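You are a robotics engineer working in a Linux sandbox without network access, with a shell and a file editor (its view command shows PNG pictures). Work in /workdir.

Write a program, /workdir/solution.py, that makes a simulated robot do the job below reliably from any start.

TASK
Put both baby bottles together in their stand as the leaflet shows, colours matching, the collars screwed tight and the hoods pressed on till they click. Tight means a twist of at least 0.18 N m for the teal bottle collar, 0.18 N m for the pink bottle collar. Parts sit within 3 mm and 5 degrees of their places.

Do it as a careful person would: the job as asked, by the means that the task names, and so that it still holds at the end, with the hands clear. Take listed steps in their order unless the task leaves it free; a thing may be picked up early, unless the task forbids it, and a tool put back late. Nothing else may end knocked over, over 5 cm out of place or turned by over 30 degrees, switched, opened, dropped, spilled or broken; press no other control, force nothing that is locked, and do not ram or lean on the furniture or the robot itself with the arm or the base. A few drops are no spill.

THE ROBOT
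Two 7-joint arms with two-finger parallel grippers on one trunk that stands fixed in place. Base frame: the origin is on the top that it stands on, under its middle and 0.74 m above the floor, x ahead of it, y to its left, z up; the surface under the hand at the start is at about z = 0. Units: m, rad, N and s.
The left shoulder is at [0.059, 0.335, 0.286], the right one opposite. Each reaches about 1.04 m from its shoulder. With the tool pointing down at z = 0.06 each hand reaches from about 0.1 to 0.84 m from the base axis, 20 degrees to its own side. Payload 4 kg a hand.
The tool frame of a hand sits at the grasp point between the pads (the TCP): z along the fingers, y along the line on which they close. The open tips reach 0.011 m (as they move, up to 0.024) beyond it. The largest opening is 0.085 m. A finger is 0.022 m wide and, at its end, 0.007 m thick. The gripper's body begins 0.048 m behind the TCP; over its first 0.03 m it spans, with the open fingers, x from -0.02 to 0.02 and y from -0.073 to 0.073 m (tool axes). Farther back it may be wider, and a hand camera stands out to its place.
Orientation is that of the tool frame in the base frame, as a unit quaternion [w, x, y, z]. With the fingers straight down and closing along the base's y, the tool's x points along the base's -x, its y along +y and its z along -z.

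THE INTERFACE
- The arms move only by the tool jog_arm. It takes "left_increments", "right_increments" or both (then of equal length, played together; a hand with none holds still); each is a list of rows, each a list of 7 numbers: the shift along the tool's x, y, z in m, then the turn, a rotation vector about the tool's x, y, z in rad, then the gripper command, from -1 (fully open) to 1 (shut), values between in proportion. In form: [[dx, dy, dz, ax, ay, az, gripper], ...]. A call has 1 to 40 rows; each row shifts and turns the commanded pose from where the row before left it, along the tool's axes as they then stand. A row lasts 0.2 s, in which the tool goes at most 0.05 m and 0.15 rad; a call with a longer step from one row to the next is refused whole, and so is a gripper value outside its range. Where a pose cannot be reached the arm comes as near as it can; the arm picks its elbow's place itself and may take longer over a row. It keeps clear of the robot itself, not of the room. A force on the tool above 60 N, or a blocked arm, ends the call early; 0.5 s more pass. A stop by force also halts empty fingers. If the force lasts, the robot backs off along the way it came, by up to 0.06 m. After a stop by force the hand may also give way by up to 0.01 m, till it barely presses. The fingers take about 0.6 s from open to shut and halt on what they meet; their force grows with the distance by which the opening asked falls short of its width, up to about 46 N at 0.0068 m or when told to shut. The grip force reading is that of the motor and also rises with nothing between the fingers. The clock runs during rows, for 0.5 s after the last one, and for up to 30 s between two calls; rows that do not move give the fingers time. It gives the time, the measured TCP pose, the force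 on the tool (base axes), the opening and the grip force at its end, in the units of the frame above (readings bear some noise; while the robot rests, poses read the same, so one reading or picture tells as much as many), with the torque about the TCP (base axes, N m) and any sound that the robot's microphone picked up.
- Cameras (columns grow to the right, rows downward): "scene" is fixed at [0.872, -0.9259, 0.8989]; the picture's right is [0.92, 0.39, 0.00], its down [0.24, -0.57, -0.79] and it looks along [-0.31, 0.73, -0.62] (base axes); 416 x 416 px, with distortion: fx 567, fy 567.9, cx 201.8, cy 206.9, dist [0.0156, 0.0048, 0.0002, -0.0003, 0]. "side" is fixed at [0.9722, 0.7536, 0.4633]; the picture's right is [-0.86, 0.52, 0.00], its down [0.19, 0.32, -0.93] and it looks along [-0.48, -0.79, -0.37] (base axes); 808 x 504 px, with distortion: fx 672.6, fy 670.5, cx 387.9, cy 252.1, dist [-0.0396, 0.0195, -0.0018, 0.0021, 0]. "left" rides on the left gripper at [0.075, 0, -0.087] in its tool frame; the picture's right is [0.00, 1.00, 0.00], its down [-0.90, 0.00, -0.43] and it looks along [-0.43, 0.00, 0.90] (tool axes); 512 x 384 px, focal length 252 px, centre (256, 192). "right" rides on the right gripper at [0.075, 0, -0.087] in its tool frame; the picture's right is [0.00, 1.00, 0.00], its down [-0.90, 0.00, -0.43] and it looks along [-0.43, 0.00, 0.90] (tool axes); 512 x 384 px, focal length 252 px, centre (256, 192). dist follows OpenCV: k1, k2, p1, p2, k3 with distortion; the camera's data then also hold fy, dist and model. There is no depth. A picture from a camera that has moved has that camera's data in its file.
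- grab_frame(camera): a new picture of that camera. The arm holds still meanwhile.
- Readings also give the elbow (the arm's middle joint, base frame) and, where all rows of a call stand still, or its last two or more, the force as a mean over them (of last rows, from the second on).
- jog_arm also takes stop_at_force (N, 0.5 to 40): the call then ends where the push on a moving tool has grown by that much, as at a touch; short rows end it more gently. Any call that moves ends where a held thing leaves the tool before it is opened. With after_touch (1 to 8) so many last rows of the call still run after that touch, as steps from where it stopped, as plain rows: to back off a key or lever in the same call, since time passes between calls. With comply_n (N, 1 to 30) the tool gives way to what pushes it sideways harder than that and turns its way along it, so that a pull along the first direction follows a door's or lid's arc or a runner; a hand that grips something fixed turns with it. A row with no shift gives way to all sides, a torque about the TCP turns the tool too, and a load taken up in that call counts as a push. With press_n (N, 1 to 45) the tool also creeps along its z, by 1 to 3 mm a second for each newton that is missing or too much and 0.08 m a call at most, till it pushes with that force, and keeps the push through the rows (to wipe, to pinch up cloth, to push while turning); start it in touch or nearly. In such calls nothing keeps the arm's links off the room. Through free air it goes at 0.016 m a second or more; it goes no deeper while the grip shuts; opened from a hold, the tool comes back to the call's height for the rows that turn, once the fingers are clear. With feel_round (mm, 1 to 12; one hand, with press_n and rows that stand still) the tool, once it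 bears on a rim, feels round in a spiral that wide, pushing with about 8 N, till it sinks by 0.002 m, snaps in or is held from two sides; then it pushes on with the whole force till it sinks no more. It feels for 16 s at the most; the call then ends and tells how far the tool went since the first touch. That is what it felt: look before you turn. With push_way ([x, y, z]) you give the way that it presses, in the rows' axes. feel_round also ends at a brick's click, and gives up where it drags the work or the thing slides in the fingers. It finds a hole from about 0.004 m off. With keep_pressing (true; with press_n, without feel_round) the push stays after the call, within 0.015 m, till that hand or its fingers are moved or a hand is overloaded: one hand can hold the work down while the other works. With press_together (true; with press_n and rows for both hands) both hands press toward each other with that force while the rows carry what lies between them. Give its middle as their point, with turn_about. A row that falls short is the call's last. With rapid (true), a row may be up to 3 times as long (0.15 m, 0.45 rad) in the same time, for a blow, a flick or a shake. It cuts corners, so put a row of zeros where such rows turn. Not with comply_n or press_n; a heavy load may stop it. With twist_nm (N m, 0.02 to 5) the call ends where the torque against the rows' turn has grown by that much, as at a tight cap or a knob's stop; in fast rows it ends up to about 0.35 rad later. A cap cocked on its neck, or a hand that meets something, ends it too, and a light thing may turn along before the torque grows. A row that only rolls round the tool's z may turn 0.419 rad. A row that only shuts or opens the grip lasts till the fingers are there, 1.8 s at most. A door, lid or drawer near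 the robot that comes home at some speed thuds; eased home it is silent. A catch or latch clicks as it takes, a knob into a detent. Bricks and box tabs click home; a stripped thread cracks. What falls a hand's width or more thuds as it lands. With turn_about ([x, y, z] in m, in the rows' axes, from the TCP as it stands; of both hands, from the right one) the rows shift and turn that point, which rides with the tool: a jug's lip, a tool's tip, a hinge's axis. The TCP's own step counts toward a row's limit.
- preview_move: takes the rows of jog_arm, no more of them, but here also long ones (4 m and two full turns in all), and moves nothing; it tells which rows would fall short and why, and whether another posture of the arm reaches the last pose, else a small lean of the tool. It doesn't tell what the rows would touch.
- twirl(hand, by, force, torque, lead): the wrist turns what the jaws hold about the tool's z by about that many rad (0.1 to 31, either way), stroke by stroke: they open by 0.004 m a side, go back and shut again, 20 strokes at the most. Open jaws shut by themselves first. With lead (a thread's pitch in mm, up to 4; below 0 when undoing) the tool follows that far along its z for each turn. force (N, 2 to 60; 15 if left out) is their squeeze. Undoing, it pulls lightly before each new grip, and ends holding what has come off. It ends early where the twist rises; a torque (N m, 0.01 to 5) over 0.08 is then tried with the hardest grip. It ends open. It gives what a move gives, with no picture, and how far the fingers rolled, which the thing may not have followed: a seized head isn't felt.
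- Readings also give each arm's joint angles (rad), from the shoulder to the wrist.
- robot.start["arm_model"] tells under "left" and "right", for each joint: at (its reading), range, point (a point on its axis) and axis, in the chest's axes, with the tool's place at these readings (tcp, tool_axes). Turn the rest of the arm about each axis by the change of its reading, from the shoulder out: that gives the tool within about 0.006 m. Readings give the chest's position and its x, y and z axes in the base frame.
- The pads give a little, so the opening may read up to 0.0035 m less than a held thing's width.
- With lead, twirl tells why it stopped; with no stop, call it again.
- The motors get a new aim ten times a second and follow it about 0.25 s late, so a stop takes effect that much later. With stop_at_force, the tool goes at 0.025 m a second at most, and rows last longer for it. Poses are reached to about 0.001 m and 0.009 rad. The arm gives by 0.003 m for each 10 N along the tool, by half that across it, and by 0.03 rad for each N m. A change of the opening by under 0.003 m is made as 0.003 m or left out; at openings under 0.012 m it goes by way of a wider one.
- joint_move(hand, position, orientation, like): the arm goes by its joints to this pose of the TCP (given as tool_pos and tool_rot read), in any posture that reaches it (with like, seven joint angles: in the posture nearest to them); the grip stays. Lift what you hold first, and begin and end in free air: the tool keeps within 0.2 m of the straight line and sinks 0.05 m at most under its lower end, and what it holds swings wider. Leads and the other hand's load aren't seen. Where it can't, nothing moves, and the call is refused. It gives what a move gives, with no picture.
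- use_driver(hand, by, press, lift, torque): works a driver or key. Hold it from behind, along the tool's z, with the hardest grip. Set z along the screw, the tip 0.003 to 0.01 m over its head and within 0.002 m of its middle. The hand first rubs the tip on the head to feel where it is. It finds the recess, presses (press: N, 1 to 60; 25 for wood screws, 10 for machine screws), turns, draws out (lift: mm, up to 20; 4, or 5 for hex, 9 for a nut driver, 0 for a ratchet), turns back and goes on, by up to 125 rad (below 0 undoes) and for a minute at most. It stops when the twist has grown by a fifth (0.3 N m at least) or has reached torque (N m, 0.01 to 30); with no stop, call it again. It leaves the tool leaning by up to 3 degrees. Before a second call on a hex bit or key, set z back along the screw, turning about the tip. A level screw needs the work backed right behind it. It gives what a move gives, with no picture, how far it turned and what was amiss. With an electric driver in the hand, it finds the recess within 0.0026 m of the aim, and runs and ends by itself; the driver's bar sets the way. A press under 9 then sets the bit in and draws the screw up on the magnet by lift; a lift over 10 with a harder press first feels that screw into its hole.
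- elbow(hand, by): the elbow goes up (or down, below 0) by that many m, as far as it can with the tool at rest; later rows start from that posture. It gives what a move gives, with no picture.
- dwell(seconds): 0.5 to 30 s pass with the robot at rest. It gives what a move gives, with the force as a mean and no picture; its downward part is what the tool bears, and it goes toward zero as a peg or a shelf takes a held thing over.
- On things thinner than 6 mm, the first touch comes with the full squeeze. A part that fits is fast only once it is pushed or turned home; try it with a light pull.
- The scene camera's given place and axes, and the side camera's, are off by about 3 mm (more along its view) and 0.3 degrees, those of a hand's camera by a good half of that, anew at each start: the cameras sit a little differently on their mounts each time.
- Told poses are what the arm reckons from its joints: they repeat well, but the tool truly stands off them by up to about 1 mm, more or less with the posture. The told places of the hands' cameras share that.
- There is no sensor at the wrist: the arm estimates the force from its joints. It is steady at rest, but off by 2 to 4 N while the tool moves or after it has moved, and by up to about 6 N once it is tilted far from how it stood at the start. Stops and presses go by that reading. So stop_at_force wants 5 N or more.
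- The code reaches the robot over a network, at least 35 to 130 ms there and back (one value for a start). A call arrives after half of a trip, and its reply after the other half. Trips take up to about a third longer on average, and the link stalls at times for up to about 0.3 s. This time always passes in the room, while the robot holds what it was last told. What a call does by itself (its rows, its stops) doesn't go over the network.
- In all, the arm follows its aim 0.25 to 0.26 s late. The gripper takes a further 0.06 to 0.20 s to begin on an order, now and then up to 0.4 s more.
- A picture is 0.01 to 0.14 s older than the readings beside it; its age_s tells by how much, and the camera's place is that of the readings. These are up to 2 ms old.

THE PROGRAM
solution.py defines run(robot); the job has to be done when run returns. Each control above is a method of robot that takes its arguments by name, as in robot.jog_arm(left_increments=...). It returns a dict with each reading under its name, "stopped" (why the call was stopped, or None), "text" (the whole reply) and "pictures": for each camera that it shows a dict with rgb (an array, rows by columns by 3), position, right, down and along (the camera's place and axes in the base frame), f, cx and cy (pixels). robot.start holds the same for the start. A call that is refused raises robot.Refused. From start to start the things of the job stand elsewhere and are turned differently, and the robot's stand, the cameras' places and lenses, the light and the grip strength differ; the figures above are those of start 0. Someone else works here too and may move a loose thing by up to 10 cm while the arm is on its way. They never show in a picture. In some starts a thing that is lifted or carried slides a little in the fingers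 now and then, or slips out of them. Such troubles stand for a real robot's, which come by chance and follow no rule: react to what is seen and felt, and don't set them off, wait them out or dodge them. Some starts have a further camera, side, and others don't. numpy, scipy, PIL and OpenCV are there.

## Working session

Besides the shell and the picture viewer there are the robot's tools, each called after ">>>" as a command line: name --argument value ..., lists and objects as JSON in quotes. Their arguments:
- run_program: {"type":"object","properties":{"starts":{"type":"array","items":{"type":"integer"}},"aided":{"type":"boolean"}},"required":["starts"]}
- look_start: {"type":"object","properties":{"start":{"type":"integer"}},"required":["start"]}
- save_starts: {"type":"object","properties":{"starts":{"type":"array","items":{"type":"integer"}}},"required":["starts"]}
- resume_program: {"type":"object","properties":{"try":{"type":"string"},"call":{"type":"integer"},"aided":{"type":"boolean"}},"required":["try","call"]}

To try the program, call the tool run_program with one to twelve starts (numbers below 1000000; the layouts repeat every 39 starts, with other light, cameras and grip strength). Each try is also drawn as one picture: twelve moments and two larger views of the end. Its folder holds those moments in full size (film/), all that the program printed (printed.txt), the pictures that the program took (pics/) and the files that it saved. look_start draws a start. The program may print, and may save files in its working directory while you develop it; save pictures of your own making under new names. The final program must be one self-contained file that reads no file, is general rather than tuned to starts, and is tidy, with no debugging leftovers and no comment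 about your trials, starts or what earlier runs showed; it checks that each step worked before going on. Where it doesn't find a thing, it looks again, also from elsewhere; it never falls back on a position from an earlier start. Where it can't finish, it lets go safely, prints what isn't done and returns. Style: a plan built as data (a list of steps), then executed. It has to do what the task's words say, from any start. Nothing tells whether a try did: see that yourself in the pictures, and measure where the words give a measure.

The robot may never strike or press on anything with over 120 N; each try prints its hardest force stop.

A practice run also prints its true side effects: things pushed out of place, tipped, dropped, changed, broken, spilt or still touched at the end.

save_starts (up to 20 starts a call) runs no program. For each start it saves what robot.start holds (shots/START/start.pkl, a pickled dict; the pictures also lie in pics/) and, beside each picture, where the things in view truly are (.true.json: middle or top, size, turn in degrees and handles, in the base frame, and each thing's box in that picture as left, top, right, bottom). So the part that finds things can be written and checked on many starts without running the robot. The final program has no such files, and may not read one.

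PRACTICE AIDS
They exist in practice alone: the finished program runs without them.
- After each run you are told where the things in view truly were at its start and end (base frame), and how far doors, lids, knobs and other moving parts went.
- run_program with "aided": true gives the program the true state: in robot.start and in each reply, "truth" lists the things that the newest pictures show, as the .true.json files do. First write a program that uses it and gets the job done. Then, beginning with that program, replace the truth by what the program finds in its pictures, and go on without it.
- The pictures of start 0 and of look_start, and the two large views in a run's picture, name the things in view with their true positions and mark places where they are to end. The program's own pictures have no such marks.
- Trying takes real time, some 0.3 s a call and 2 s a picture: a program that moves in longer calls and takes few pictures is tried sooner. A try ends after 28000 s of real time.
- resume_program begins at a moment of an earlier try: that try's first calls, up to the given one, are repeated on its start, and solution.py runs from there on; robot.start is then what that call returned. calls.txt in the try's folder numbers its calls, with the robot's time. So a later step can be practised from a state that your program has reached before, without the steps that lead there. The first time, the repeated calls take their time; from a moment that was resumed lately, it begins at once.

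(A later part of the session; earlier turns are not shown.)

```bash
cd /workdir && cat src/e_search.py src/f_arm.py; cat tmp/s3.py
```

```text
# ---------------------------------------------------------------- searching

CELL, LAYER = 0.005, 0.006
FREE = (0.01, 0.01, 0.004, 0.3, 0.3, 0.3)
RESTING = (0.01, 0.01, 0.0007, 0.1, 0.1, 0.1)
LEVEL = (0.01, 0.01, 0.0003, 0.002, 0.002, 0.2)
STEADY_TILTS = {"bottle": (0, 55, 90, 180), "vent": (0, 77), "nipple": (0, 112),
                "collar": (0, 90, 180), "hood": (0, 92, 180)}
PROPPED_TILTS = (35, 70, 110, 145)
ALL_WAYS = [UP, -UP] + [unit(spoke + rise * UP) for rise in (1, 0, -1) for spoke in SPOKES[::4]]


class Volume:
    """The space over the table, each cell with the colours that the views show there."""

    def __init__(self, views, low=(0.0, -0.7), high=(1.0, 0.7), top=0.11):
        self.views, self.low, self.shares, self.forgetful = views, np.array(low), {}, False
        cells = np.mgrid[0:top:LAYER, low[0]:high[0]:CELL, low[1]:high[1]:CELL]
        self.cells = np.float32(np.stack([cells[1], cells[2], cells[0]], axis=-1))
        self.pixels = [np.float32(view.project(self.cells)) for view in views]
        self.seen = sum(sample(view.open, pixels) for view, pixels in zip(views, self.pixels))

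    def share(self, colour):
        if colour not in self.shares:
            votes = sum(sample(likeness(view.remoteness(colour)) * view.open, pixels)
                        for view, pixels in zip(self.views, self.pixels))
            self.shares[colour] = votes / (self.seen + 0.5)
        return self.shares[colour]

    def forget(self, cells):
        self.seen = np.where(cells, 1e3, self.seen)
        self.shares, self.forgetful = {}, True

    def mean_share(self, colour, points, layers):
        """For every cell of the lowest layers, the mean share of a colour at points set there."""
        share = self.share(colour)
        total = np.zeros((layers, *share.shape[1:]), np.float32)
        steps = np.round(points / [CELL, CELL, LAYER]).astype(int)
        steps = steps[steps[:, 2] < len(share)]
        _, rows, columns = total.shape
        for x, y, z in steps:
            block = share[max(z, 0):][:layers, max(x, 0):rows + x, max(y, 0):columns + y]
            total[:len(block), max(-x, 0):rows - x, max(-y, 0):columns - y] += block
        return total / max(len(steps), 1)


def probes(thing, pose):
    """By colour, points that should show it and points round about that should not."""
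    groups = {}
    if thing.solids:
        levels = np.vstack([np.linspace(solid[0], solid[-1], 2 + int(np.ptp(solid[:, 1]) / 0.02))
                            for solid in thing.profile]) / MM
        groups[thing.colour] = [[circle(0.7 * r, z)[::6] for r, z in levels],
                                [circle(r + 14, z)[::6] for r, z in levels]]
    for border in thing.borders:
        if border.hollow and (pose[:3, :3] @ border.facing[0])[2] < 0.5:
            continue
        inside, outside = groups.setdefault(border.colour, [[], []])
        inside.append((border.points - 0.003 * border.outward)[::2])
        outside.append((border.points + 0.014 * border.outward)[::2])
    for colour, sides in groups.items():
        sides = [carry(pose, np.vstack(points)) for points in sides]
        yield colour, *(points[thing.shown(pose, points)] for points in sides)


def resting_poses(thing, propped):
    """The ways in which a thing may rest, by itself or also propped, over the origin."""
    if not thing.solids:
        return [frame(rotation=turn(UP * yaw)) for yaw in np.radians(np.arange(0, 360, 4))]
    axes = [np.sin(tilt) * spoke + np.cos(tilt) * UP for tilt in np.radians(STEADY_TILTS[thing.kind])
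            for spoke in SPOKES[::2 if np.sin(tilt) > 0.1 else len(SPOKES)]]
    axes += [np.sin(tilt) * spoke + np.cos(tilt) * UP for spoke in SPOKES[::4]
             for tilt in np.radians(PROPPED_TILTS) if propped]
    poses = [standing(-axis * thing.height / 2, axis) for axis in axes]
    return [shifted(pose, UP * ((VENT_IN_HOLDER if thing.is_holstered(pose) else 0.005)
                                - thing.lowest_at(pose))) for pose in poses]


def guesses(thing, volume, count, others, perches):
    """The likeliest poses of a thing by colour alone, no two of them alike."""
    found, free = [], perches.copy()
    cells = volume.cells[:len(free)]
    for other in others if thing.solids else ():
        sideways = np.linalg.norm(cells[..., :2] - other.middle[:2], axis=-1)
        if other.kind == thing.kind and other is not thing:
            free &= sideways > 1.2 * thing.radius
        elif other.radius > 0.025 and other is not thing:
            free &= ((sideways > other.radius + 0.4 * thing.radius)
                     | (cells[..., 2] > other.middle[2] + other.height / 2 - 0.02))
    for pose in resting_poses(thing, len(free) > 1):
        scores = free * np.prod([np.maximum(volume.mean_share(colour, inside, len(free))
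                                            - 0.7 * volume.mean_share(colour, outside, len(free)), 0)
                                 + 0.08 * (colour != thing.colour and bool(thing.solids))
                                 for colour, inside, outside in probes(thing, pose)], axis=0)
        for _ in range(3):
            z, x, y = np.unravel_index(scores.argmax(), scores.shape)
            found.append((scores[z, x, y], shifted(pose, volume.cells[z, x, y])))
            scores[:, max(x - 8, 0):x + 9, max(y - 8, 0):y + 9] = 0
    kept, axis = [], 2 if thing.solids else 0
    for score, pose in sorted(found, key=lambda entry: -entry[0]):
        near = [other for _, other in kept
                if np.linalg.norm(thing.middle_at(pose) - thing.middle_at(other)) < 0.04]
        alike = any(angle_between(pose[:3, axis], other[:3, axis]) < 0.55 for other in near)
        if score > 0 and len(kept) < count and len(near) < 4 and not alike:
            kept.append((score, pose))
    return kept


def grounded(thing, pose):
    """The nearest pose in which a part truly rests, and how freely it may leave that pose."""
    if not thing.solids:
        return frame(pose[:3, 3] * [1, 1, 0], turn(turn_vector(pose[:3, :3]) * UP)), LEVEL
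    floors = np.array([VENT_IN_HOLDER] if thing.is_holstered(pose) else [0, BOARD_TOP])
    if thing.lowest_at(pose) > floors.max() + 0.01:
        return pose, FREE
    spread, axis = RESTING, pose[:3, 2]
    if thing.is_holstered(pose) or abs(axis[2]) > np.cos(np.radians(4)):
        axis = UP * np.sign(axis[2])
        pose, spread = standing(thing.middle_at(pose) - axis * thing.height / 2, axis), LEVEL
    return shifted(pose, UP * min(floors - thing.lowest_at(pose), key=abs)), spread


def rest(thing, start, views, others=()):
    """Fit a thing that lies or stands about, on the table unless it is clearly propped up."""
    loose = fit(thing, start, views, FREE if thing.solids else LEVEL, others)
    pose, spread = grounded(thing, loose.pose)
    lying = fit(thing, pose, views, spread, others, spans=(4, 3, 3))
    sunken = thing.solids and thing.lowest_at(loose.pose) < -0.004
    return loose if loose.support > lying.support + 0.15 and not sunken else lying


def credit(part, found):
    """A fit's support, less a doubt for a pose that the part can't keep by itself."""
    tilt = np.degrees(angle_between(found.pose[:3, 2], UP))
    lean = min(abs(tilt - steady) for steady in STEADY_TILTS[part.kind])
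    floor = VENT_IN_HOLDER if part.is_holstered(found.pose) else BOARD_TOP
    aloft = part.lowest_at(found.pose) > floor + 0.005
    return found.support - 0.1 * aloft - np.interp(lean, (0, 28, 40), (0, 0.04, 0.12))


def refit(thing, start, views, others):
    """Fit a thing where it rests; a small part that fits badly is tried every way up."""
    best = rest(thing, start, views, others)
    if thing.solids and thing.kind != "bottle" and credit(thing, best) < 0.78:
        bulk, height = thing.bulk_at(best.pose), BULK_HEIGHTS[thing.kind]
        rivals = [rest(thing, standing(bulk - axis * height, axis), views, others)
                  for axis in ALL_WAYS]
        rival = max(rivals, key=lambda found: credit(thing, found) * (found.points > 25))
        if credit(thing, rival) > credit(thing, best) + 0.04:
            return rival
    return best


def search(thing, volume, others, perches):
    """The best fit of a thing with its underside in one of some cells, or None."""
    best, best_merit = None, 0
    for score, pose in guesses(thing, volume, 12, others, perches):
        if 0.8 * score ** 0.5 < best_merit:
            break
        found = rest(thing, pose, volume.views, others)
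        merit = (credit(thing, found) if thing.solids else found.support) * score ** 0.5
        mistaken = any(thing.is_mistaken_for(other, found.pose) for other in others)
        if found.support > 0.35 and found.points > 25 and merit > best_merit and not mistaken:
            best, best_merit = found, merit
    return best
# ---------------------------------------------------------------- the arms

LEAST_ELBOW_BEND = 0.25
GIVE = 0.0004
EASY_POSTURE = np.array([0.0, 0.45, 0.0, 1.3, 0.0, 1.4, 0.0])


class Setback(Exception):
    """Something went wrong that a fresh look and another try may mend."""


class Chain:
    """The kinematics of one arm, to foresee where its joints and links will go."""

    def __init__(self, model, chest):
        self.zero = np.array(model["at"])
        self.limits = np.array(model["range"])
        self.limits[3, 0] = LEAST_ELBOW_BEND
        self.points = carry(chest, model["point"])
        self.axes = np.array([unit(axis) for axis in model["axis"]]) @ chest[:3, :3].T
        self.tool = chest @ frame(model["tcp"], np.array(model["tool_axes"]).T)

    def forward(self, joints):
        """The tool's pose, and a point on and the direction of each joint's axis."""
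        moved, points, axes = np.eye(4), np.empty((7, 3)), np.empty((7, 3))
        for i, change in enumerate(joints - self.zero):
            points[i], axes[i] = carry(moved, self.points[i]), moved[:3, :3] @ self.axes[i]
            rotation = turn(self.axes[i] * change)
            moved = moved @ frame(self.points[i] - rotation @ self.points[i], rotation)
        return moved @ self.tool, points, axes

    def follow(self, joints, poses):
        """The joint angles along a path, or None where the arm can't keep to it."""
        least_slack, trail = np.minimum(0.15, self.slack(joints) - 0.03), [joints]
        for pose in poses:
            for _ in range(6):
                tool, points, axes = self.forward(joints)
                spin = cv2.Rodrigues(pose[:3, :3] @ tool[:3, :3].T)[0].ravel()
                error = np.r_[pose[:3, 3] - tool[:3, 3], spin]
                if np.abs(error).max() < 0.002:
                    break
                jacobian = np.vstack([np.cross(axes, tool[:3, 3] - points).T, axes.T])
                step = np.linalg.solve(jacobian @ jacobian.T + 1e-4 * np.eye(6), error)
                joints = joints + jacobian.T @ step
            else:
                return None
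            if (self.slack(joints) < least_slack).any() or np.abs(joints - trail[-1]).max() > 0.6:
                return None
            trail.append(joints)
        return trail[1:]

    def slack(self, joints):
        """How far each joint is from the nearer end of its range."""
        return np.minimum(joints - self.limits[:, 0], self.limits[:, 1] - joints)

    def link_balls(self, joints):
        """Balls that cover the arm from its shoulder to its wrist."""
        shoulder, elbow, wrist = self.forward(joints)[1][[1, 3, 5]]
        points = np.vstack([np.linspace(shoulder, elbow, 8), np.linspace(elbow, wrist, 7)])
        return np.c_[points, np.full(len(points), 0.06)]


def glide(start, goal, laps=0, stride=0.045):
    """Poses one row apart from start to goal; laps adds full turns about the vertical."""
    (yaw, lean), (last_yaw, last_lean) = yaw_and_lean(start), yaw_and_lean(goal)
    spin = wrapped(last_yaw - yaw) + 2 * np.pi * laps
    shift, sway = goal[:3, 3] - start[:3, 3], np.linalg.norm(last_lean - lean)
    rotation = np.hypot(spin, sway) + 0.5 * min(abs(spin), sway)
    count = max(1, int(np.ceil(max(np.linalg.norm(shift) / stride, rotation / 0.14))))
    return [tool_pose(start[:3, 3] + shift * s, yaw + spin * s, lean + (last_lean - lean) * s)
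            for s in np.arange(1, count + 1) / count]


def through(poses):
    """Poses one row apart along a line of waypoints."""
    return [pose for start, goal in zip(poses, poses[1:]) if not np.allclose(start, goal)
            for pose in glide(start, goal)]


def rolled(start, angle, pace):
    """Poses one row apart that turn a tool about its own z."""
    count = max(1, int(np.ceil(abs(angle) / pace)))
    return [start @ frame(rotation=turn(UP * angle * (i + 1) / count)) for i in range(count)]


class Arm:
    """One arm: its latest readings, and the part that it holds with its pose in the tool."""

    def __init__(self, rig, side):
        self.rig, self.side, self.outward = rig, side, 1 if side == "left" else -1
        start = rig.robot.start
        chest = frame(start["chest position"], np.array(start["chest axes"]).T)
        self.chain = Chain(start["arm_model"][side], chest)
        self.shoulder = self.chain.points[1]
        self.asked, self.girth = FULL_OPENING, 0.0
        self.load = self.seat = self.taken_at = None

    def reading(self, name):
        return np.array(self.rig.reply[f"{self.side}_{name}"])

    @property
    def pose(self):
        w, *vector = self.reading("tool_rot")
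        angle = 2 * np.arctan2(np.linalg.norm(vector), w)
        return frame(self.reading("tool_pos"), turn(unit(vector) * angle))

    @property
    def yaw(self):
        return yaw_and_lean(self.pose)[0]

    @property
    def width(self):
        return float(self.reading("grip_width"))

    @property
    def joints(self):
        return self.reading("joint angles")

    def is_gripping(self, force=1.0):
        return self.width > 0.004 and self.reading("grasp_force") > force

    def rows(self, poses):
        grip = float(np.clip(1 - 2 * self.asked / FULL_OPENING, -1, 1))
        steps = [inverse(before) @ after for before, after in zip([self.pose] + poses, poses)]
        return [[*map(float, step[:3, 3]), *map(float, turn_vector(step[:3, :3])), grip]
                for step in steps]

    def play(self, poses, **options):
        return self.rig.play({self: poses}, **options)

    def move(self, poses):
        self.rig.move({self: poses})

    def open_to(self, width):
        self.asked = float(np.clip(width, 0, FULL_OPENING))
        self.play([self.pose])

    def square_up(self):
        """Undo the drift of the elbow to one side, with the tool in free air."""
        if abs(self.joints[2]) > 0.35 or self.joints[1] < 0:
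            x, y, _ = self.pose[:3, 3] - self.shoulder
            like = EASY_POSTURE.copy()
            like[0] = np.arctan2(y, x) * self.chain.axes[0, 2]
            with suppress(self.rig.robot.Refused):
                self.rig.reply = self.rig.robot.joint_move(
                    hand=self.side, position=self.reading("tool_pos").tolist(),
                    orientation=self.reading("tool_rot").tolist(), like=like.tolist())

    def grip(self, part, girth, force=2.0):
        """Shut the fingers till they hold a part with some force; returns whether they hold it."""
        for squeeze in GRIPS[part.kind].squeezes:
            if not self.is_gripping(force) and max(girth - squeeze, 0) < self.asked:
                self.open_to(girth - squeeze)
        self.girth = girth
        return self.is_gripping()

    def take(self, part, seat):
        self.load, self.seat, self.taken_at, part.state = part, seat, self.pose, "held"

    def unload(self, state):
        """Stop counting on the part in the fingers."""
        part, self.load = self.load, None
        part.state = state
        part.squash(1.0)
        return part

    def follow_load(self):
        """Keep track of a held part; a grip that has gone slack is tightened."""
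        if self.load:
            part, self.load = self.load, None
            part.pose = self.pose @ self.seat
            holding = self.is_gripping() or self.grip(part, self.girth)
            self.load = part
            if not holding:
                raise Setback(f"the {self.unload('lost').name} slipped out of the fingers")

    def press(self, poses, force):
        """Push along the fingers through some poses, yielding to any sideways load."""
        sideways = self.reading("force") * [1, 1, 0] * GIVE / 2
        self.play([shifted(pose, sideways) for pose in poses], press_n=force)

    def ease_off(self):
        """Take back as much as the arm gave under a push."""
        for _ in range(8):
            if self.reading("force")[2] < 5:
                break
            self.play([shifted(self.pose, self.reading("force") * GIVE * [0.5, 0.5, 1])])

    def feel_towards(self, goal, stride=0.004):
        """Go straight on till something is touched; returns how far short of the goal that was."""
        for force in (6, 7):
            stopped = self.play(glide(self.pose, goal, stride=stride), stop_at_force=force)
            short = float(np.linalg.norm(goal[:3, 3] - self.pose[:3, 3]))
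            if not stopped or short < 0.015:
                break
        return short

    def feel_round(self):
        """Feel round on a rim for the way down."""
        self.play([self.pose] * 10, press_n=10, feel_round=4, push_way=(-self.pose[2, :3]).tolist())
        self.ease_off()


class Rig:
    """The robot's two arms behind one stream of replies."""

    def __init__(self, robot):
        self.robot, self.reply = robot, robot.start
        self.arms = [Arm(self, side) for side in ("left", "right")]

    def other(self, arm):
        return self.arms[1 - self.arms.index(arm)]

    def arms_for(self, point):
        return sorted(self.arms, key=lambda arm: np.linalg.norm(point - arm.shoulder))

    def loaded_arms(self):
        return [arm for arm in self.arms if arm.load]

    def play(self, paths, **options):
        """Take arms through their poses together; returns why that stopped, or None."""
        count = max(len(poses) for poses in paths.values())
        paths = {arm: poses + poses[-1:] * (count - len(poses)) for arm, poses in paths.items()}
        for first in range(0, count, 40):
            parts = {arm: poses[first:first + 40] for arm, poses in paths.items()}
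            rows = {f"{arm.side}_increments": arm.rows(poses) for arm, poses in parts.items()}
            try:
                self.reply = self.robot.jog_arm(**rows, **options)
            except self.robot.Refused as refusal:
                raise Setback(f"a move was refused: {refusal}") from refusal
            stopped = self.reply["stopped"]
            for arm in self.arms:
                arm.follow_load()
            if stopped:
                return stopped
            for arm, poses in parts.items():
                miss = inverse(arm.pose) @ poses[-1]
                astray = np.linalg.norm(miss[:3, 3]) > 0.012 and "press_n" not in options
                if astray or np.linalg.norm(turn_vector(miss[:3, :3])) > 0.1:
                    return f"the {arm.side} arm fell short"
        return None

    def move(self, paths):
        """Take arms through free air, and let them settle."""
        stopped = self.play({arm: poses + poses[-1:] for arm, poses in paths.items()})
        if stopped:
            raise Setback(stopped)
from dev.finds import *
import re
# replay of all seated checks: snug vs free support
out={}
for p in sorted(glob.glob('runs/02[1-9]*/log.txt')):
    run=p.split('/')[1]; txt=open(p).read().splitlines(); R,view=load_run(run); cur=None
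    for i,l in enumerate(txt):
        m=re.search(r'#(\d+)   seat (\w+)',l)
        if not m or ' find ' in txt[i-1] or 'square' in txt[i-1]: continue
        G=[r for r in R if r['call']<=int(m[1])][-2:]
        c=dict(things=G[0]['things'],kind='hood',hue='pink',rec=G,view=view); s,_,V=scene_of(c)
        for t in s.parts.values():
            if t.state=='set':
                x=match(G[0]['truth']+G[1]['truth'],t,t.pose); t.state='seated'
                a,b=(fit(t,t.pose,V,sp,s.located()) for sp in(IN_PLACE,FREE)); d=(t.middle_at(a.pose)-t.middle)*1e3
                out.setdefault(t.kind,[]).append((a.support,b.support-a.support,np.hypot(*d[:2]),d[2],tilt(b.pose),a.points,x[1]['tilt'],run[:3]+run[9:]+'#'+m[1]))
for k,L in out.items():
    good=np.array([l[:6] for l in L if l[6]<3]); print(k,len(good),'min',good.min(0).round(2),'max',good.max(0).round(2),[(np.round(l[:7],2).tolist(),l[7]) for l in L if l[6]>=3])
```

```bash
cd /workdir && cat src/h_planner.py
```

```text
# ---------------------------------------------------------------- planning moves

CAMERA = frame((0.075, 0, -0.087), np.array([(0, 1, 0), (-0.9, 0, -0.43), (-0.43, 0, 0.9)]).T)
FIELD = np.array([1.0, 0.75])
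SAFE_FLOOR = 0.115
STANDOFF, LIFT, PARTING = 0.055, 0.075, 0.14
PLAY = 0.02
SLANTS = np.radians([0, 12, -12, 24, -24, 36, -36, 46, -46, 56, -56])
STEEP_SLANTS = np.radians(np.arange(60, 301, 15))
YAWS = np.radians(np.arange(0, 360, 15))
HANDOVER_COST = 1.3
MEETING_SPOTS = np.array(list(product((0.42, 0.5, 0.58), (-0.18, 0, 0.18), (0.2, 0.27))))
ELBOW_ROOM = np.vstack([circle(*ring) for ring in ((25, 20), (45, 25), (65, 60), (85, 100))])
# Ways to straddle a part: the play between it and the open fingers, an offset, and a cost.
STRADDLES = ((PLAY, 0, 0), (0.012, 0, 0.3), (PLAY, 0.007, 0.4), (PLAY, -0.007, 0.4),
             (0.012, 0.004, 0.7), (0.012, -0.004, 0.7), (0.007, 0, 0.9))


@dataclass(eq=False)
class Hold:
    """A tool's pose in a part's frame, the part's width there, and a cost."""
    pose: np.ndarray
    girth: float
    cost: float


@dataclass
class Move:
    """Where an arm is to work, how it holds the part there, and the path to near it."""
    arm: Arm
    pose: np.ndarray
    hold: Hold = None
    opening: float = FULL_OPENING
    path: list = None


def cheapest_first(options):
    """The choices out of (cost, choice) pairs that have a finite cost, in order of it."""
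    return [choice for cost, choice in sorted(options, key=lambda pair: pair[0]) if cost < np.inf]


def spun(pose, yaw):
    return pose @ frame(rotation=turn(UP * yaw))


def hold_at(part, height, slant, tip, girth, cost):
    """A hold with a point of the pads, given from their tip, on the part's axis; if it fits."""
    pose = tool_pose(UP * height, 0, [0, slant, 0]) @ frame(np.subtract(tip, UP * reach(girth)))
    palm = carry(part.pose @ pose, lattice(finger_slabs(0)[-1], 0.01))
    return [Hold(pose, girth, cost)] if part.gap(palm).min() > 0.002 else []


def top_holds(part):
    """Holds from which a part can be stood up; the pads' lower corner keeps its height."""
    grip = GRIPS[part.kind]
    for (rank, tips), slant in product(enumerate(grip.tips), SLANTS):
        sine, cosine = np.sin(slant), np.cos(slant)
        aside, back = 0.006 * sine, 0.003 + 0.009 * sine ** 2
        height = tips + (0.011 - abs(aside)) * abs(sine) + back * cosine
        yield from hold_at(part, height, slant, (aside, 0, back), grip.width,
                           0.15 * rank + 0.3 * bool(slant) + slant ** 2)


def side_holds(part):
    """Holds from the side or from below, after which a part has to change hands."""
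    for (rank, (height, girth)), slant in product(enumerate(GRIPS[part.kind].waists), STEEP_SLANTS):
        for depth, cost in ((0.008, 0), (0.004, 0.2)):
            yield from hold_at(part, height, slant, (0, 0, depth), girth, 0.15 * rank + cost)


def upright_tool(seat, foot, yaw):
    """The tool's pose that stands a part, held at seat, upright on a given foot."""
    lean = swing(tool_pose(foot, yaw)[:3, :3] @ seat[:3, 2], UP)
    pose = tool_pose(foot, yaw, lean)
    return shifted(pose, -pose[:3, :3] @ seat[:3, 3])


def easy_yaw(arm, point):
    """The yaw that leaves the wrist's last joint near the middle of its range."""
    x, y, _ = point - arm.shoulder
    return np.arctan2(y, x) + np.pi


def strain(arm, pose, most_lean=1.25):
    """A cost for an awkward tool pose; endless where the wrist is out of the arm's range."""
    stretch = np.linalg.norm(backed(pose, 0.31)[:3, 3] - arm.shoulder)
    if not 0.27 < stretch < 0.715 or -pose[2, 2] < np.cos(most_lean):
        return np.inf
    yaw, lean = yaw_and_lean(pose)
    nearby = np.linalg.norm((arm.pose - pose)[:2, 3]) < 0.16
    turns = np.abs(wrapped(yaw - np.array([easy_yaw(arm, pose[:3, 3]), arm.yaw])))
    return turns @ [0.1, 0.15 * nearby] + lean @ lean + 10 * max(stretch - 0.68, 0)


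def aimed(point, ray, distance, rotation):
    """A tool pose whose camera has a point at a distance along a ray, given in the tool's axes."""
    return frame(point - rotation @ (CAMERA[:3, 3] + unit(ray) * distance), rotation)


def sight_margin(pose, balls, point):
    """The angle by which a hand's camera sees a point clear of its fingers, load and borders."""
    ray = unit(carry(inverse(pose @ CAMERA), point))
    near = carry(inverse(CAMERA), balls[balls[:, 2] > -0.06, :3])
    nearest = np.arccos((near @ ray / np.linalg.norm(near, axis=1)).max())
    return min(nearest, *(np.arctan(FIELD) - np.arctan2(np.abs(ray[:2]), ray[2])))


def swept(pose, girth, distance):
    """Points of a hand that opens from a part and draws back."""
    stages = [(girth, 0)] + [(girth + PLAY, back) for back in np.linspace(0, distance, 4)]
    return np.vstack([carry(backed(pose, back), hand_balls(width)[:, :3]) for width, back in stages])


class Planner:
    """Finds tool poses and paths that an arm can reach and that are clear of the scene."""

    def __init__(self, rig, scene):
        self.rig, self.scene = rig, scene

    @staticmethod
    def balls(arm):
        """Balls that cover a hand and its load, in the tool's frame."""
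        if not arm.load:
            return hand_balls(max(arm.width, arm.asked))
        points = carry(arm.seat, np.vstack(arm.load.solids)[::3])
        return np.vstack([hand_balls(arm.width), np.c_[points, np.full(len(points), 0.002)]])

    def gap(self, points, arm=None, without=None):
        """How far points are from the scene and, if they are an arm's, from the other arm."""
        gaps = self.scene.gap(points, without)
        if arm is None:
            return gaps
        other = self.rig.other(arm)
        hand = carry(other.pose, [(0.02, 0, z) for z in (-0.24, -0.17, -0.1, -0.03)])
        balls = np.vstack([other.chain.link_balls(other.joints), np.c_[hand, np.full(4, 0.09)]])
        distances = cdist(points.reshape(-1, 3), balls[:, :3]) - balls[:, 3]
        return np.minimum(gaps, distances.min(axis=1).reshape(gaps.shape))

    def room(self, poses, balls, arm=None, without=None):
        """The least room that balls in the tool's frame have in any of some poses."""
        points = np.array([carry(pose, balls[:, :3]) for pose in poses])
        return (self.gap(points, arm, without) - balls[:, 3]).min()

    def room_in_clutter(self, poses, balls):
        points = np.array([carry(pose, balls[:, :3]) for pose in poses])
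        return (self.scene.clutter_gap(points) - balls[:, 3]).min()

    def crowding(self, poses, balls, without):
        """A cost for working close to things, to clutter or to the boards; endless in touch."""
        if self.room(poses[:1], balls[::4], without=without) < -0.002:
            return np.inf
        room, clutter = self.room(poses, balls, without=without), self.room_in_clutter(poses, balls)
        low = max(BOARD_TOP + 0.003 - carry(poses[0], balls[:, :3])[:, 2].min(), 0)
        return (np.inf if room < -0.002 else
                40 * max(0.012 - room, 0) + np.clip(80 * (0.008 - clutter), 0, 1.5) + 30 * low)

    def can_follow(self, arm, path):
        trail = arm.chain.follow(arm.joints, path)
        if trail is None:
            return False
        links = np.vstack([arm.chain.link_balls(joints)[3:] for joints in trail[::2] + trail[-1:]])
        return self.gap(links[:, :3], arm).min() > FAR - 1e-6

    @staticmethod
    def waypoints(arm, goal, balls):
        """Ways to a goal: straight, over the top of things, or by a place near the shoulder."""
        def raised(pose, floor):
            return shifted(pose, UP * max(floor - carry(pose, balls[:, :3])[:, 2].min(), 0))

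        start = arm.pose
        step = inverse(start) @ goal
        if np.linalg.norm(step[:3, 3]) < 0.12 and np.trace(step[:3, :3]) > 2.9:
            yield [start], [goal]
        for floor in (SAFE_FLOOR, 0.18, 0.29):
            yield [start, raised(start, floor)], [raised(goal, floor), goal]
        for floor, end, ends in product((0.18, 0.29), (start, goal), (SAFE_FLOOR, 0.0)):
            spot = arm.shoulder + 0.42 * unit((end[:3, 3] - arm.shoulder) * [1, 1, 0])
            hubs = [raised(tool_pose(spot * [1, 1, 0], yaw_and_lean(pose)[0]), floor)
                    for pose in (start, goal)]
            yield [start, raised(start, ends), hubs[0]], [hubs[1], raised(goal, ends), goal]

    def route(self, arm, goal, onward=()):
        """A clear path to a goal, after which the arm can go onward; or None."""
        balls, ends = self.balls(arm), [arm.pose, goal]
        wanted = min(0.015, self.room(ends, balls, arm) - 0.002)
        wanted_in_clutter = min(0.005, self.room_in_clutter(ends, balls) - 0.005)
        for outward, inward in self.waypoints(arm, goal, balls):
            for across in sorted((glide(outward[-1], inward[0], n) for n in (0, 1, -1)), key=len):
                path = through(outward) + across + through(inward)
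                if (self.can_follow(arm, path + list(onward))
                        and self.room(path, balls, arm) > wanted
                        and self.room_in_clutter(path, balls) > wanted_in_clutter):
                    return path
        return None

    def first_route(self, arm, goals):
        """A path to the first of some goals that is clear and within reach; or None."""
        balls = self.balls(arm)
        for goal in goals:
            if strain(arm, goal) < np.inf and self.room([goal], balls, arm) > 0.012:
                path = self.route(arm, goal)
                if path:
                    return path
        return None

    def reach_any(self, arm, goals, purpose):
        path = self.first_route(arm, goals)
        if not path:
            raise Setback(f"the {arm.side} arm has no way to {purpose}")
        return path

    def viewpoint(self, arm, point, yaw, side, nearest):
        """A path to where the camera sees a point from one side, past the fingers."""
        outward, points = unit(np.cross(-UP, point - arm.shoulder)), self.balls(arm)[:, :3]
        goals = [aimed(point, (-0.15, 0.42 * side, 1), nearest + farther,
                       tool_pose(point, yaw + turned, outward * lean)[:3, :3])
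                 for lean, turned, farther in product((0, 0.4, -0.4, 0.7),
                                                      (0, 0.8, -0.8, 1.6, -1.6, np.pi),
                                                      (0, 0.04, 0.08, 0.13, 0.2))]
        high = [goal for goal in goals if carry(goal, points)[:, 2].min() > SAFE_FLOOR]
        return self.reach_any(arm, high, "look")

    def vantage(self, arm, point):
        """A path to where the camera sees the other hand's load from the side; or None."""
        ray, closing, options = (-0.16, 0, 1), self.rig.other(arm).pose[:3, 1], []
        bearings = np.linspace(-1.2, 1.2, 7)
        for bearing, yaw, distance in product(bearings, YAWS[::3], (0.26, 0.32, 0.39)):
            sight = unit([np.sin(bearing), -np.cos(bearing) * arm.outward, -0.62])
            upright = tool_pose(point, yaw)[:3, :3]
            goal = aimed(point, ray, distance, turn(swing(upright @ ray, sight)) @ upright)
            cost = strain(arm, goal) + 0.3 * abs(bearing) - 1.5 * abs(sight @ closing) + 6 * distance
            options.append((cost, goal))
        return self.first_route(arm, cheapest_first(options))

    def threshold(self, arm, pose, top):
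        """A path to where a part hangs beside its place, with the top of its stack in view."""
        seat, balls, options = SEATS[arm.load.kind], self.balls(arm), []
        hover = shifted(pose, UP * (max(seat.clear, SAFE_FLOOR) - seat.home))
        for spoke, distance, rise in product(SPOKES[::2], (0.085, 0.11), (0, 0.03)):
            goal = shifted(hover, spoke * distance + UP * rise)
            cost = (self.scene.hazard(arm.load.middle_at(goal @ arm.seat)) + strain(arm, goal)
                    + 8 * max(0.22 - sight_margin(goal, balls, top), 0)
                    + 3 * (np.linalg.norm((goal - arm.pose)[:3, 3]) + distance + rise))
            options.append((cost, goal))
        return self.reach_any(arm, cheapest_first(options), "come near the stand")

    def engage(self, arm):
        """Get the other arm out of this one's way."""
        other = self.rig.other(arm)
        if other.pose[1, 3] * other.outward < 0.44 or other.pose[2, 3] < 0.3:
            spots = [np.array([ahead, 0.46 * other.outward, 0.34]) for ahead in (0.44, 0.3)]
            goals = [tool_pose(spot, easy_yaw(other, spot) + yaw)
                     for spot, yaw in product(spots, (0, 1, -1, 2, -2, np.pi))]
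            other.move(self.reach_any(other, goals, "stand back"))
            other.square_up()
        return arm

    def grasp(self, part, arms):
        """The best grasp of a part from which it can get to its place; or None."""
        options, onward_costs = [], {}
        holds = [(hold, 0) for hold in top_holds(part)]
        holds += [(hold, HANDOVER_COST) for hold in side_holds(part)]
        for (hold, extra), yaw, (rank, arm) in product(holds, YAWS, enumerate(arms)):
            pose = spun(part.pose, yaw) @ hold.pose
            cost = hold.cost + extra + 0.6 * rank + strain(arm, pose)
            for play, offset, worse in STRADDLES if cost < np.inf else ():
                move = Move(arm, shifted(pose, pose[:3, 1] * offset), hold, hold.girth + play)
                options.append((cost + worse, len(options), "crowding", extra, move))
        heapq.heapify(options)
        while options and options[0][0] < np.inf:
            cost, index, pending, extra, move = heapq.heappop(options)
            arm, pose, hold = move.arm, move.pose, move.hold
            if pending == "crowding":
                cost += self.grasp_crowding(part, move)
                heapq.heappush(options, (cost, index, "sequel", extra, move))
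            elif pending == "sequel":
                if (arm, hold) not in onward_costs:
                    onward_costs[arm, hold] = self.sequel_cost(arm, part, hold)
                heapq.heappush(options, (cost - extra + onward_costs[arm, hold], index, "", 0, move))
            else:
                start = backed(pose, STANDOFF)
                move.path = self.route(arm, start, through([start, pose, shifted(pose, UP * LIFT)]))
                if move.path:
                    return move
        return None

    def grasp_crowding(self, part, move):
        pose, wide = move.pose, hand_balls(move.opening)
        if carry(pose, wide[:, :3])[:, 2].min() < min(part.lowest_at(part.pose), BOARD_TOP) + 0.002:
            return np.inf
        cost = self.crowding([pose] + glide(pose, backed(pose, STANDOFF), stride=0.02), wide, part)
        blocked = cost == np.inf or self.room([pose], hand_balls(move.hold.girth), without=part) < -0.002
        return np.inf if blocked else cost

    def sequel_cost(self, arm, part, hold):
        """What it takes to get a part to its place once it is held like this."""
        seat = inverse(hold.pose)
        if self.placements(arm, part, seat, self.scene.place_of(part)):
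            return 0
        return HANDOVER_COST if any(self.handovers(arm, part, hold)) else np.inf

    def pushes(self, part):
        """Lines along which a fingertip pushes a part into the open: cost, start and end."""
        body, floor = carry(part.pose, np.vstack(part.solids)[::3]), part.lowest_at(part.pose)
        bulk = part.bulk_at(part.pose) * [1, 1, 0]
        for way, length in product(SPOKES[::2], (0.035, 0.065, 0.1)):
            rooms = [self.scene.gap(body + way * far + UP * 0.004, part).min()
                     for far in np.linspace(0, length, 6)]
            goal = bulk + way * length
            if min(rooms) > min(rooms[0], 0.002) - 0.002 and self.scene.clutter_gap(goal) > 0.04:
                offsets = (body - bulk) @ np.c_[way, np.cross(UP, way)]
                behind = offsets[np.abs(offsets[:, 1]) < 0.02, 0].min() - 0.013
                tip = bulk + way * behind + UP * max(floor + 0.004, BOARD_TOP + 0.003)
                cramped = np.mean(self.scene.gap(goal + ELBOW_ROOM, part) < 0.012)
                yield 8 * cramped + 5 * length, tip - way * 0.008, tip + way * length

    def nudge(self, part, arms):
        """How to push a part that can't be gripped: a move to the start, and the end."""
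        balls, options = hand_balls(0.0), []
        leans = [np.zeros(3), *SPOKES[::6] * 0.3, *SPOKES[::6] * 0.6]
        for (cost, start, end), arm, yaw, lean in product(self.pushes(part), arms, YAWS[::2], leans):
            pose = backed(tool_pose(start + UP * 0.01 * np.linalg.norm(lean), yaw, lean), reach(0.0))
            options.append((cost + strain(arm, pose), (arm, pose, shifted(pose, end - start))))
        for arm, pose, end in cheapest_first(options):
            above = shifted(pose, UP * STANDOFF)
            if (self.room([pose, end], balls[::5], without=part) > 0
                    and self.room(glide(above, pose, stride=0.02), balls) > 0
                    and self.room(glide(pose, end, stride=0.02), balls, without=part) > 0):
                path = self.route(arm, above, through([above, pose, end, shifted(end, UP * LIFT)]))
                if path:
                    return Move(arm, pose, opening=0.0, path=path), end
        raise Setback(f"there is no way to get at the {part.name}")

    def lift(self, arm):
        """A path up for a part just gripped; a lying one first comes clear of what it touches."""
        balls, best = self.balls(arm), (-np.inf, None)
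        lying = abs(arm.load.pose[2, 2]) < 0.8
        for shift in [np.zeros(3)] + list(SPOKES[::3] * 0.02 + UP * 0.006) * bool(lying):
            aside = shifted(arm.pose, shift + UP * 0.004)
            path = glide(aside, shifted(aside, UP * LIFT), stride=0.02)
            merit = min(self.room([aside] + path, balls), 0.004) - 0.05 * np.linalg.norm(shift)
            best = max(best, (merit, [aside] + path), key=lambda option: option[0])
        return best[1]

    def placements(self, arm, part, seat, place):
        """Tool poses that stand a part in a place with room to let go, the best first."""
        wide, options = hand_balls(GRIPS[part.kind].width + PLAY), []
        rise = UP * (SEATS[part.kind].clear - SEATS[part.kind].home)
        for yaw in YAWS if -seat[2, 2] > np.cos(max(SLANTS) + 0.15) else ():
            pose = upright_tool(seat, place[:3, 3], yaw)
            cost = max(strain(arm, pose), strain(arm, shifted(pose, rise)))
            if cost < np.inf:
                poses = [pose, shifted(pose, rise / 2), backed(pose, 0.03)]
                options.append((cost + self.crowding(poses, wide, part), pose))
        return cheapest_first(options)

    def placement(self, arm, place):
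        """How to bring a held part to a place, with a path to where it hangs clear; or None."""
        seat = SEATS[arm.load.kind]
        for pose in self.placements(arm, arm.load, arm.seat, place):
            start = shifted(pose, UP * (seat.clear - seat.home))
            path = self.route(arm, start, through([start, pose, backed(pose, STANDOFF)]))
            if path:
                return Move(arm, pose, path=path)
        return None

    def approach(self, arm, pose):
        """A path to where a hand can go straight on to a part that the other one holds."""
        start = backed(pose, PARTING)
        return self.route(arm, start, glide(start, pose))

    def handovers(self, giver, part, hold):
        """Pairs of a pose in which to offer a part, and the hold that the other hand takes."""
        taker, place = self.rig.other(giver), self.scene.place_of(part)
        giving = cKDTree(swept(hold.pose, hold.girth, 0.06))
        for top in sorted(top_holds(part), key=lambda top: top.cost):
            takes = [Hold(spun(np.eye(4), yaw) @ top.pose, top.girth, top.cost) for yaw in YAWS]
            rooms = [min(giving.query(swept(take.pose, take.girth, 0.06),
                                      distance_upper_bound=0.02)[0].min(), 0.02) for take in takes]
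            if max(rooms) > 0.009 and self.placements(taker, part, inverse(top.pose), place):
                takes = [take for take, room in zip(takes, rooms) if room > max(rooms) - 0.001]
                yield from islice(self.meetings(giver, part, hold, takes), 16)

    def meetings(self, giver, part, hold, takes):
        """Poses in mid-air where both arms are at ease with a part between them."""
        taker, middle = self.rig.other(giver), carry(inverse(hold.pose), UP * part.height / 2)
        spots = [(self.scene.hazard(spot) + 2 * spot[2] + np.linalg.norm(spot - part.middle), spot)
                 for spot in MEETING_SPOTS]
        for spot in cheapest_first(spots):
            options = []
            for lean, yaw, take in product((0, 0.4, 0.8, 1.2, 1.5), YAWS, takes):
                pose = tool_pose((0, 0, 0), yaw, [-lean * giver.outward, 0, 0])
                pose = shifted(pose, spot - carry(pose, middle))
                other = pose @ inverse(hold.pose) @ take.pose
                if other[1, 2] * giver.outward > -0.1:
                    cost = strain(giver, pose, 1.6) + strain(taker, other, 1.6)
                    options.append((cost, (pose, other, take)))
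            for pose, other, take in cheapest_first(options)[:3]:
                points = np.vstack([swept(pose, hold.girth, PARTING),
                                    swept(other, take.girth, PARTING)])[::3]
                if points[:, 2].min() > SAFE_FLOOR and self.scene.gap(points, part).min() > 0.025:
                    yield pose, take
```

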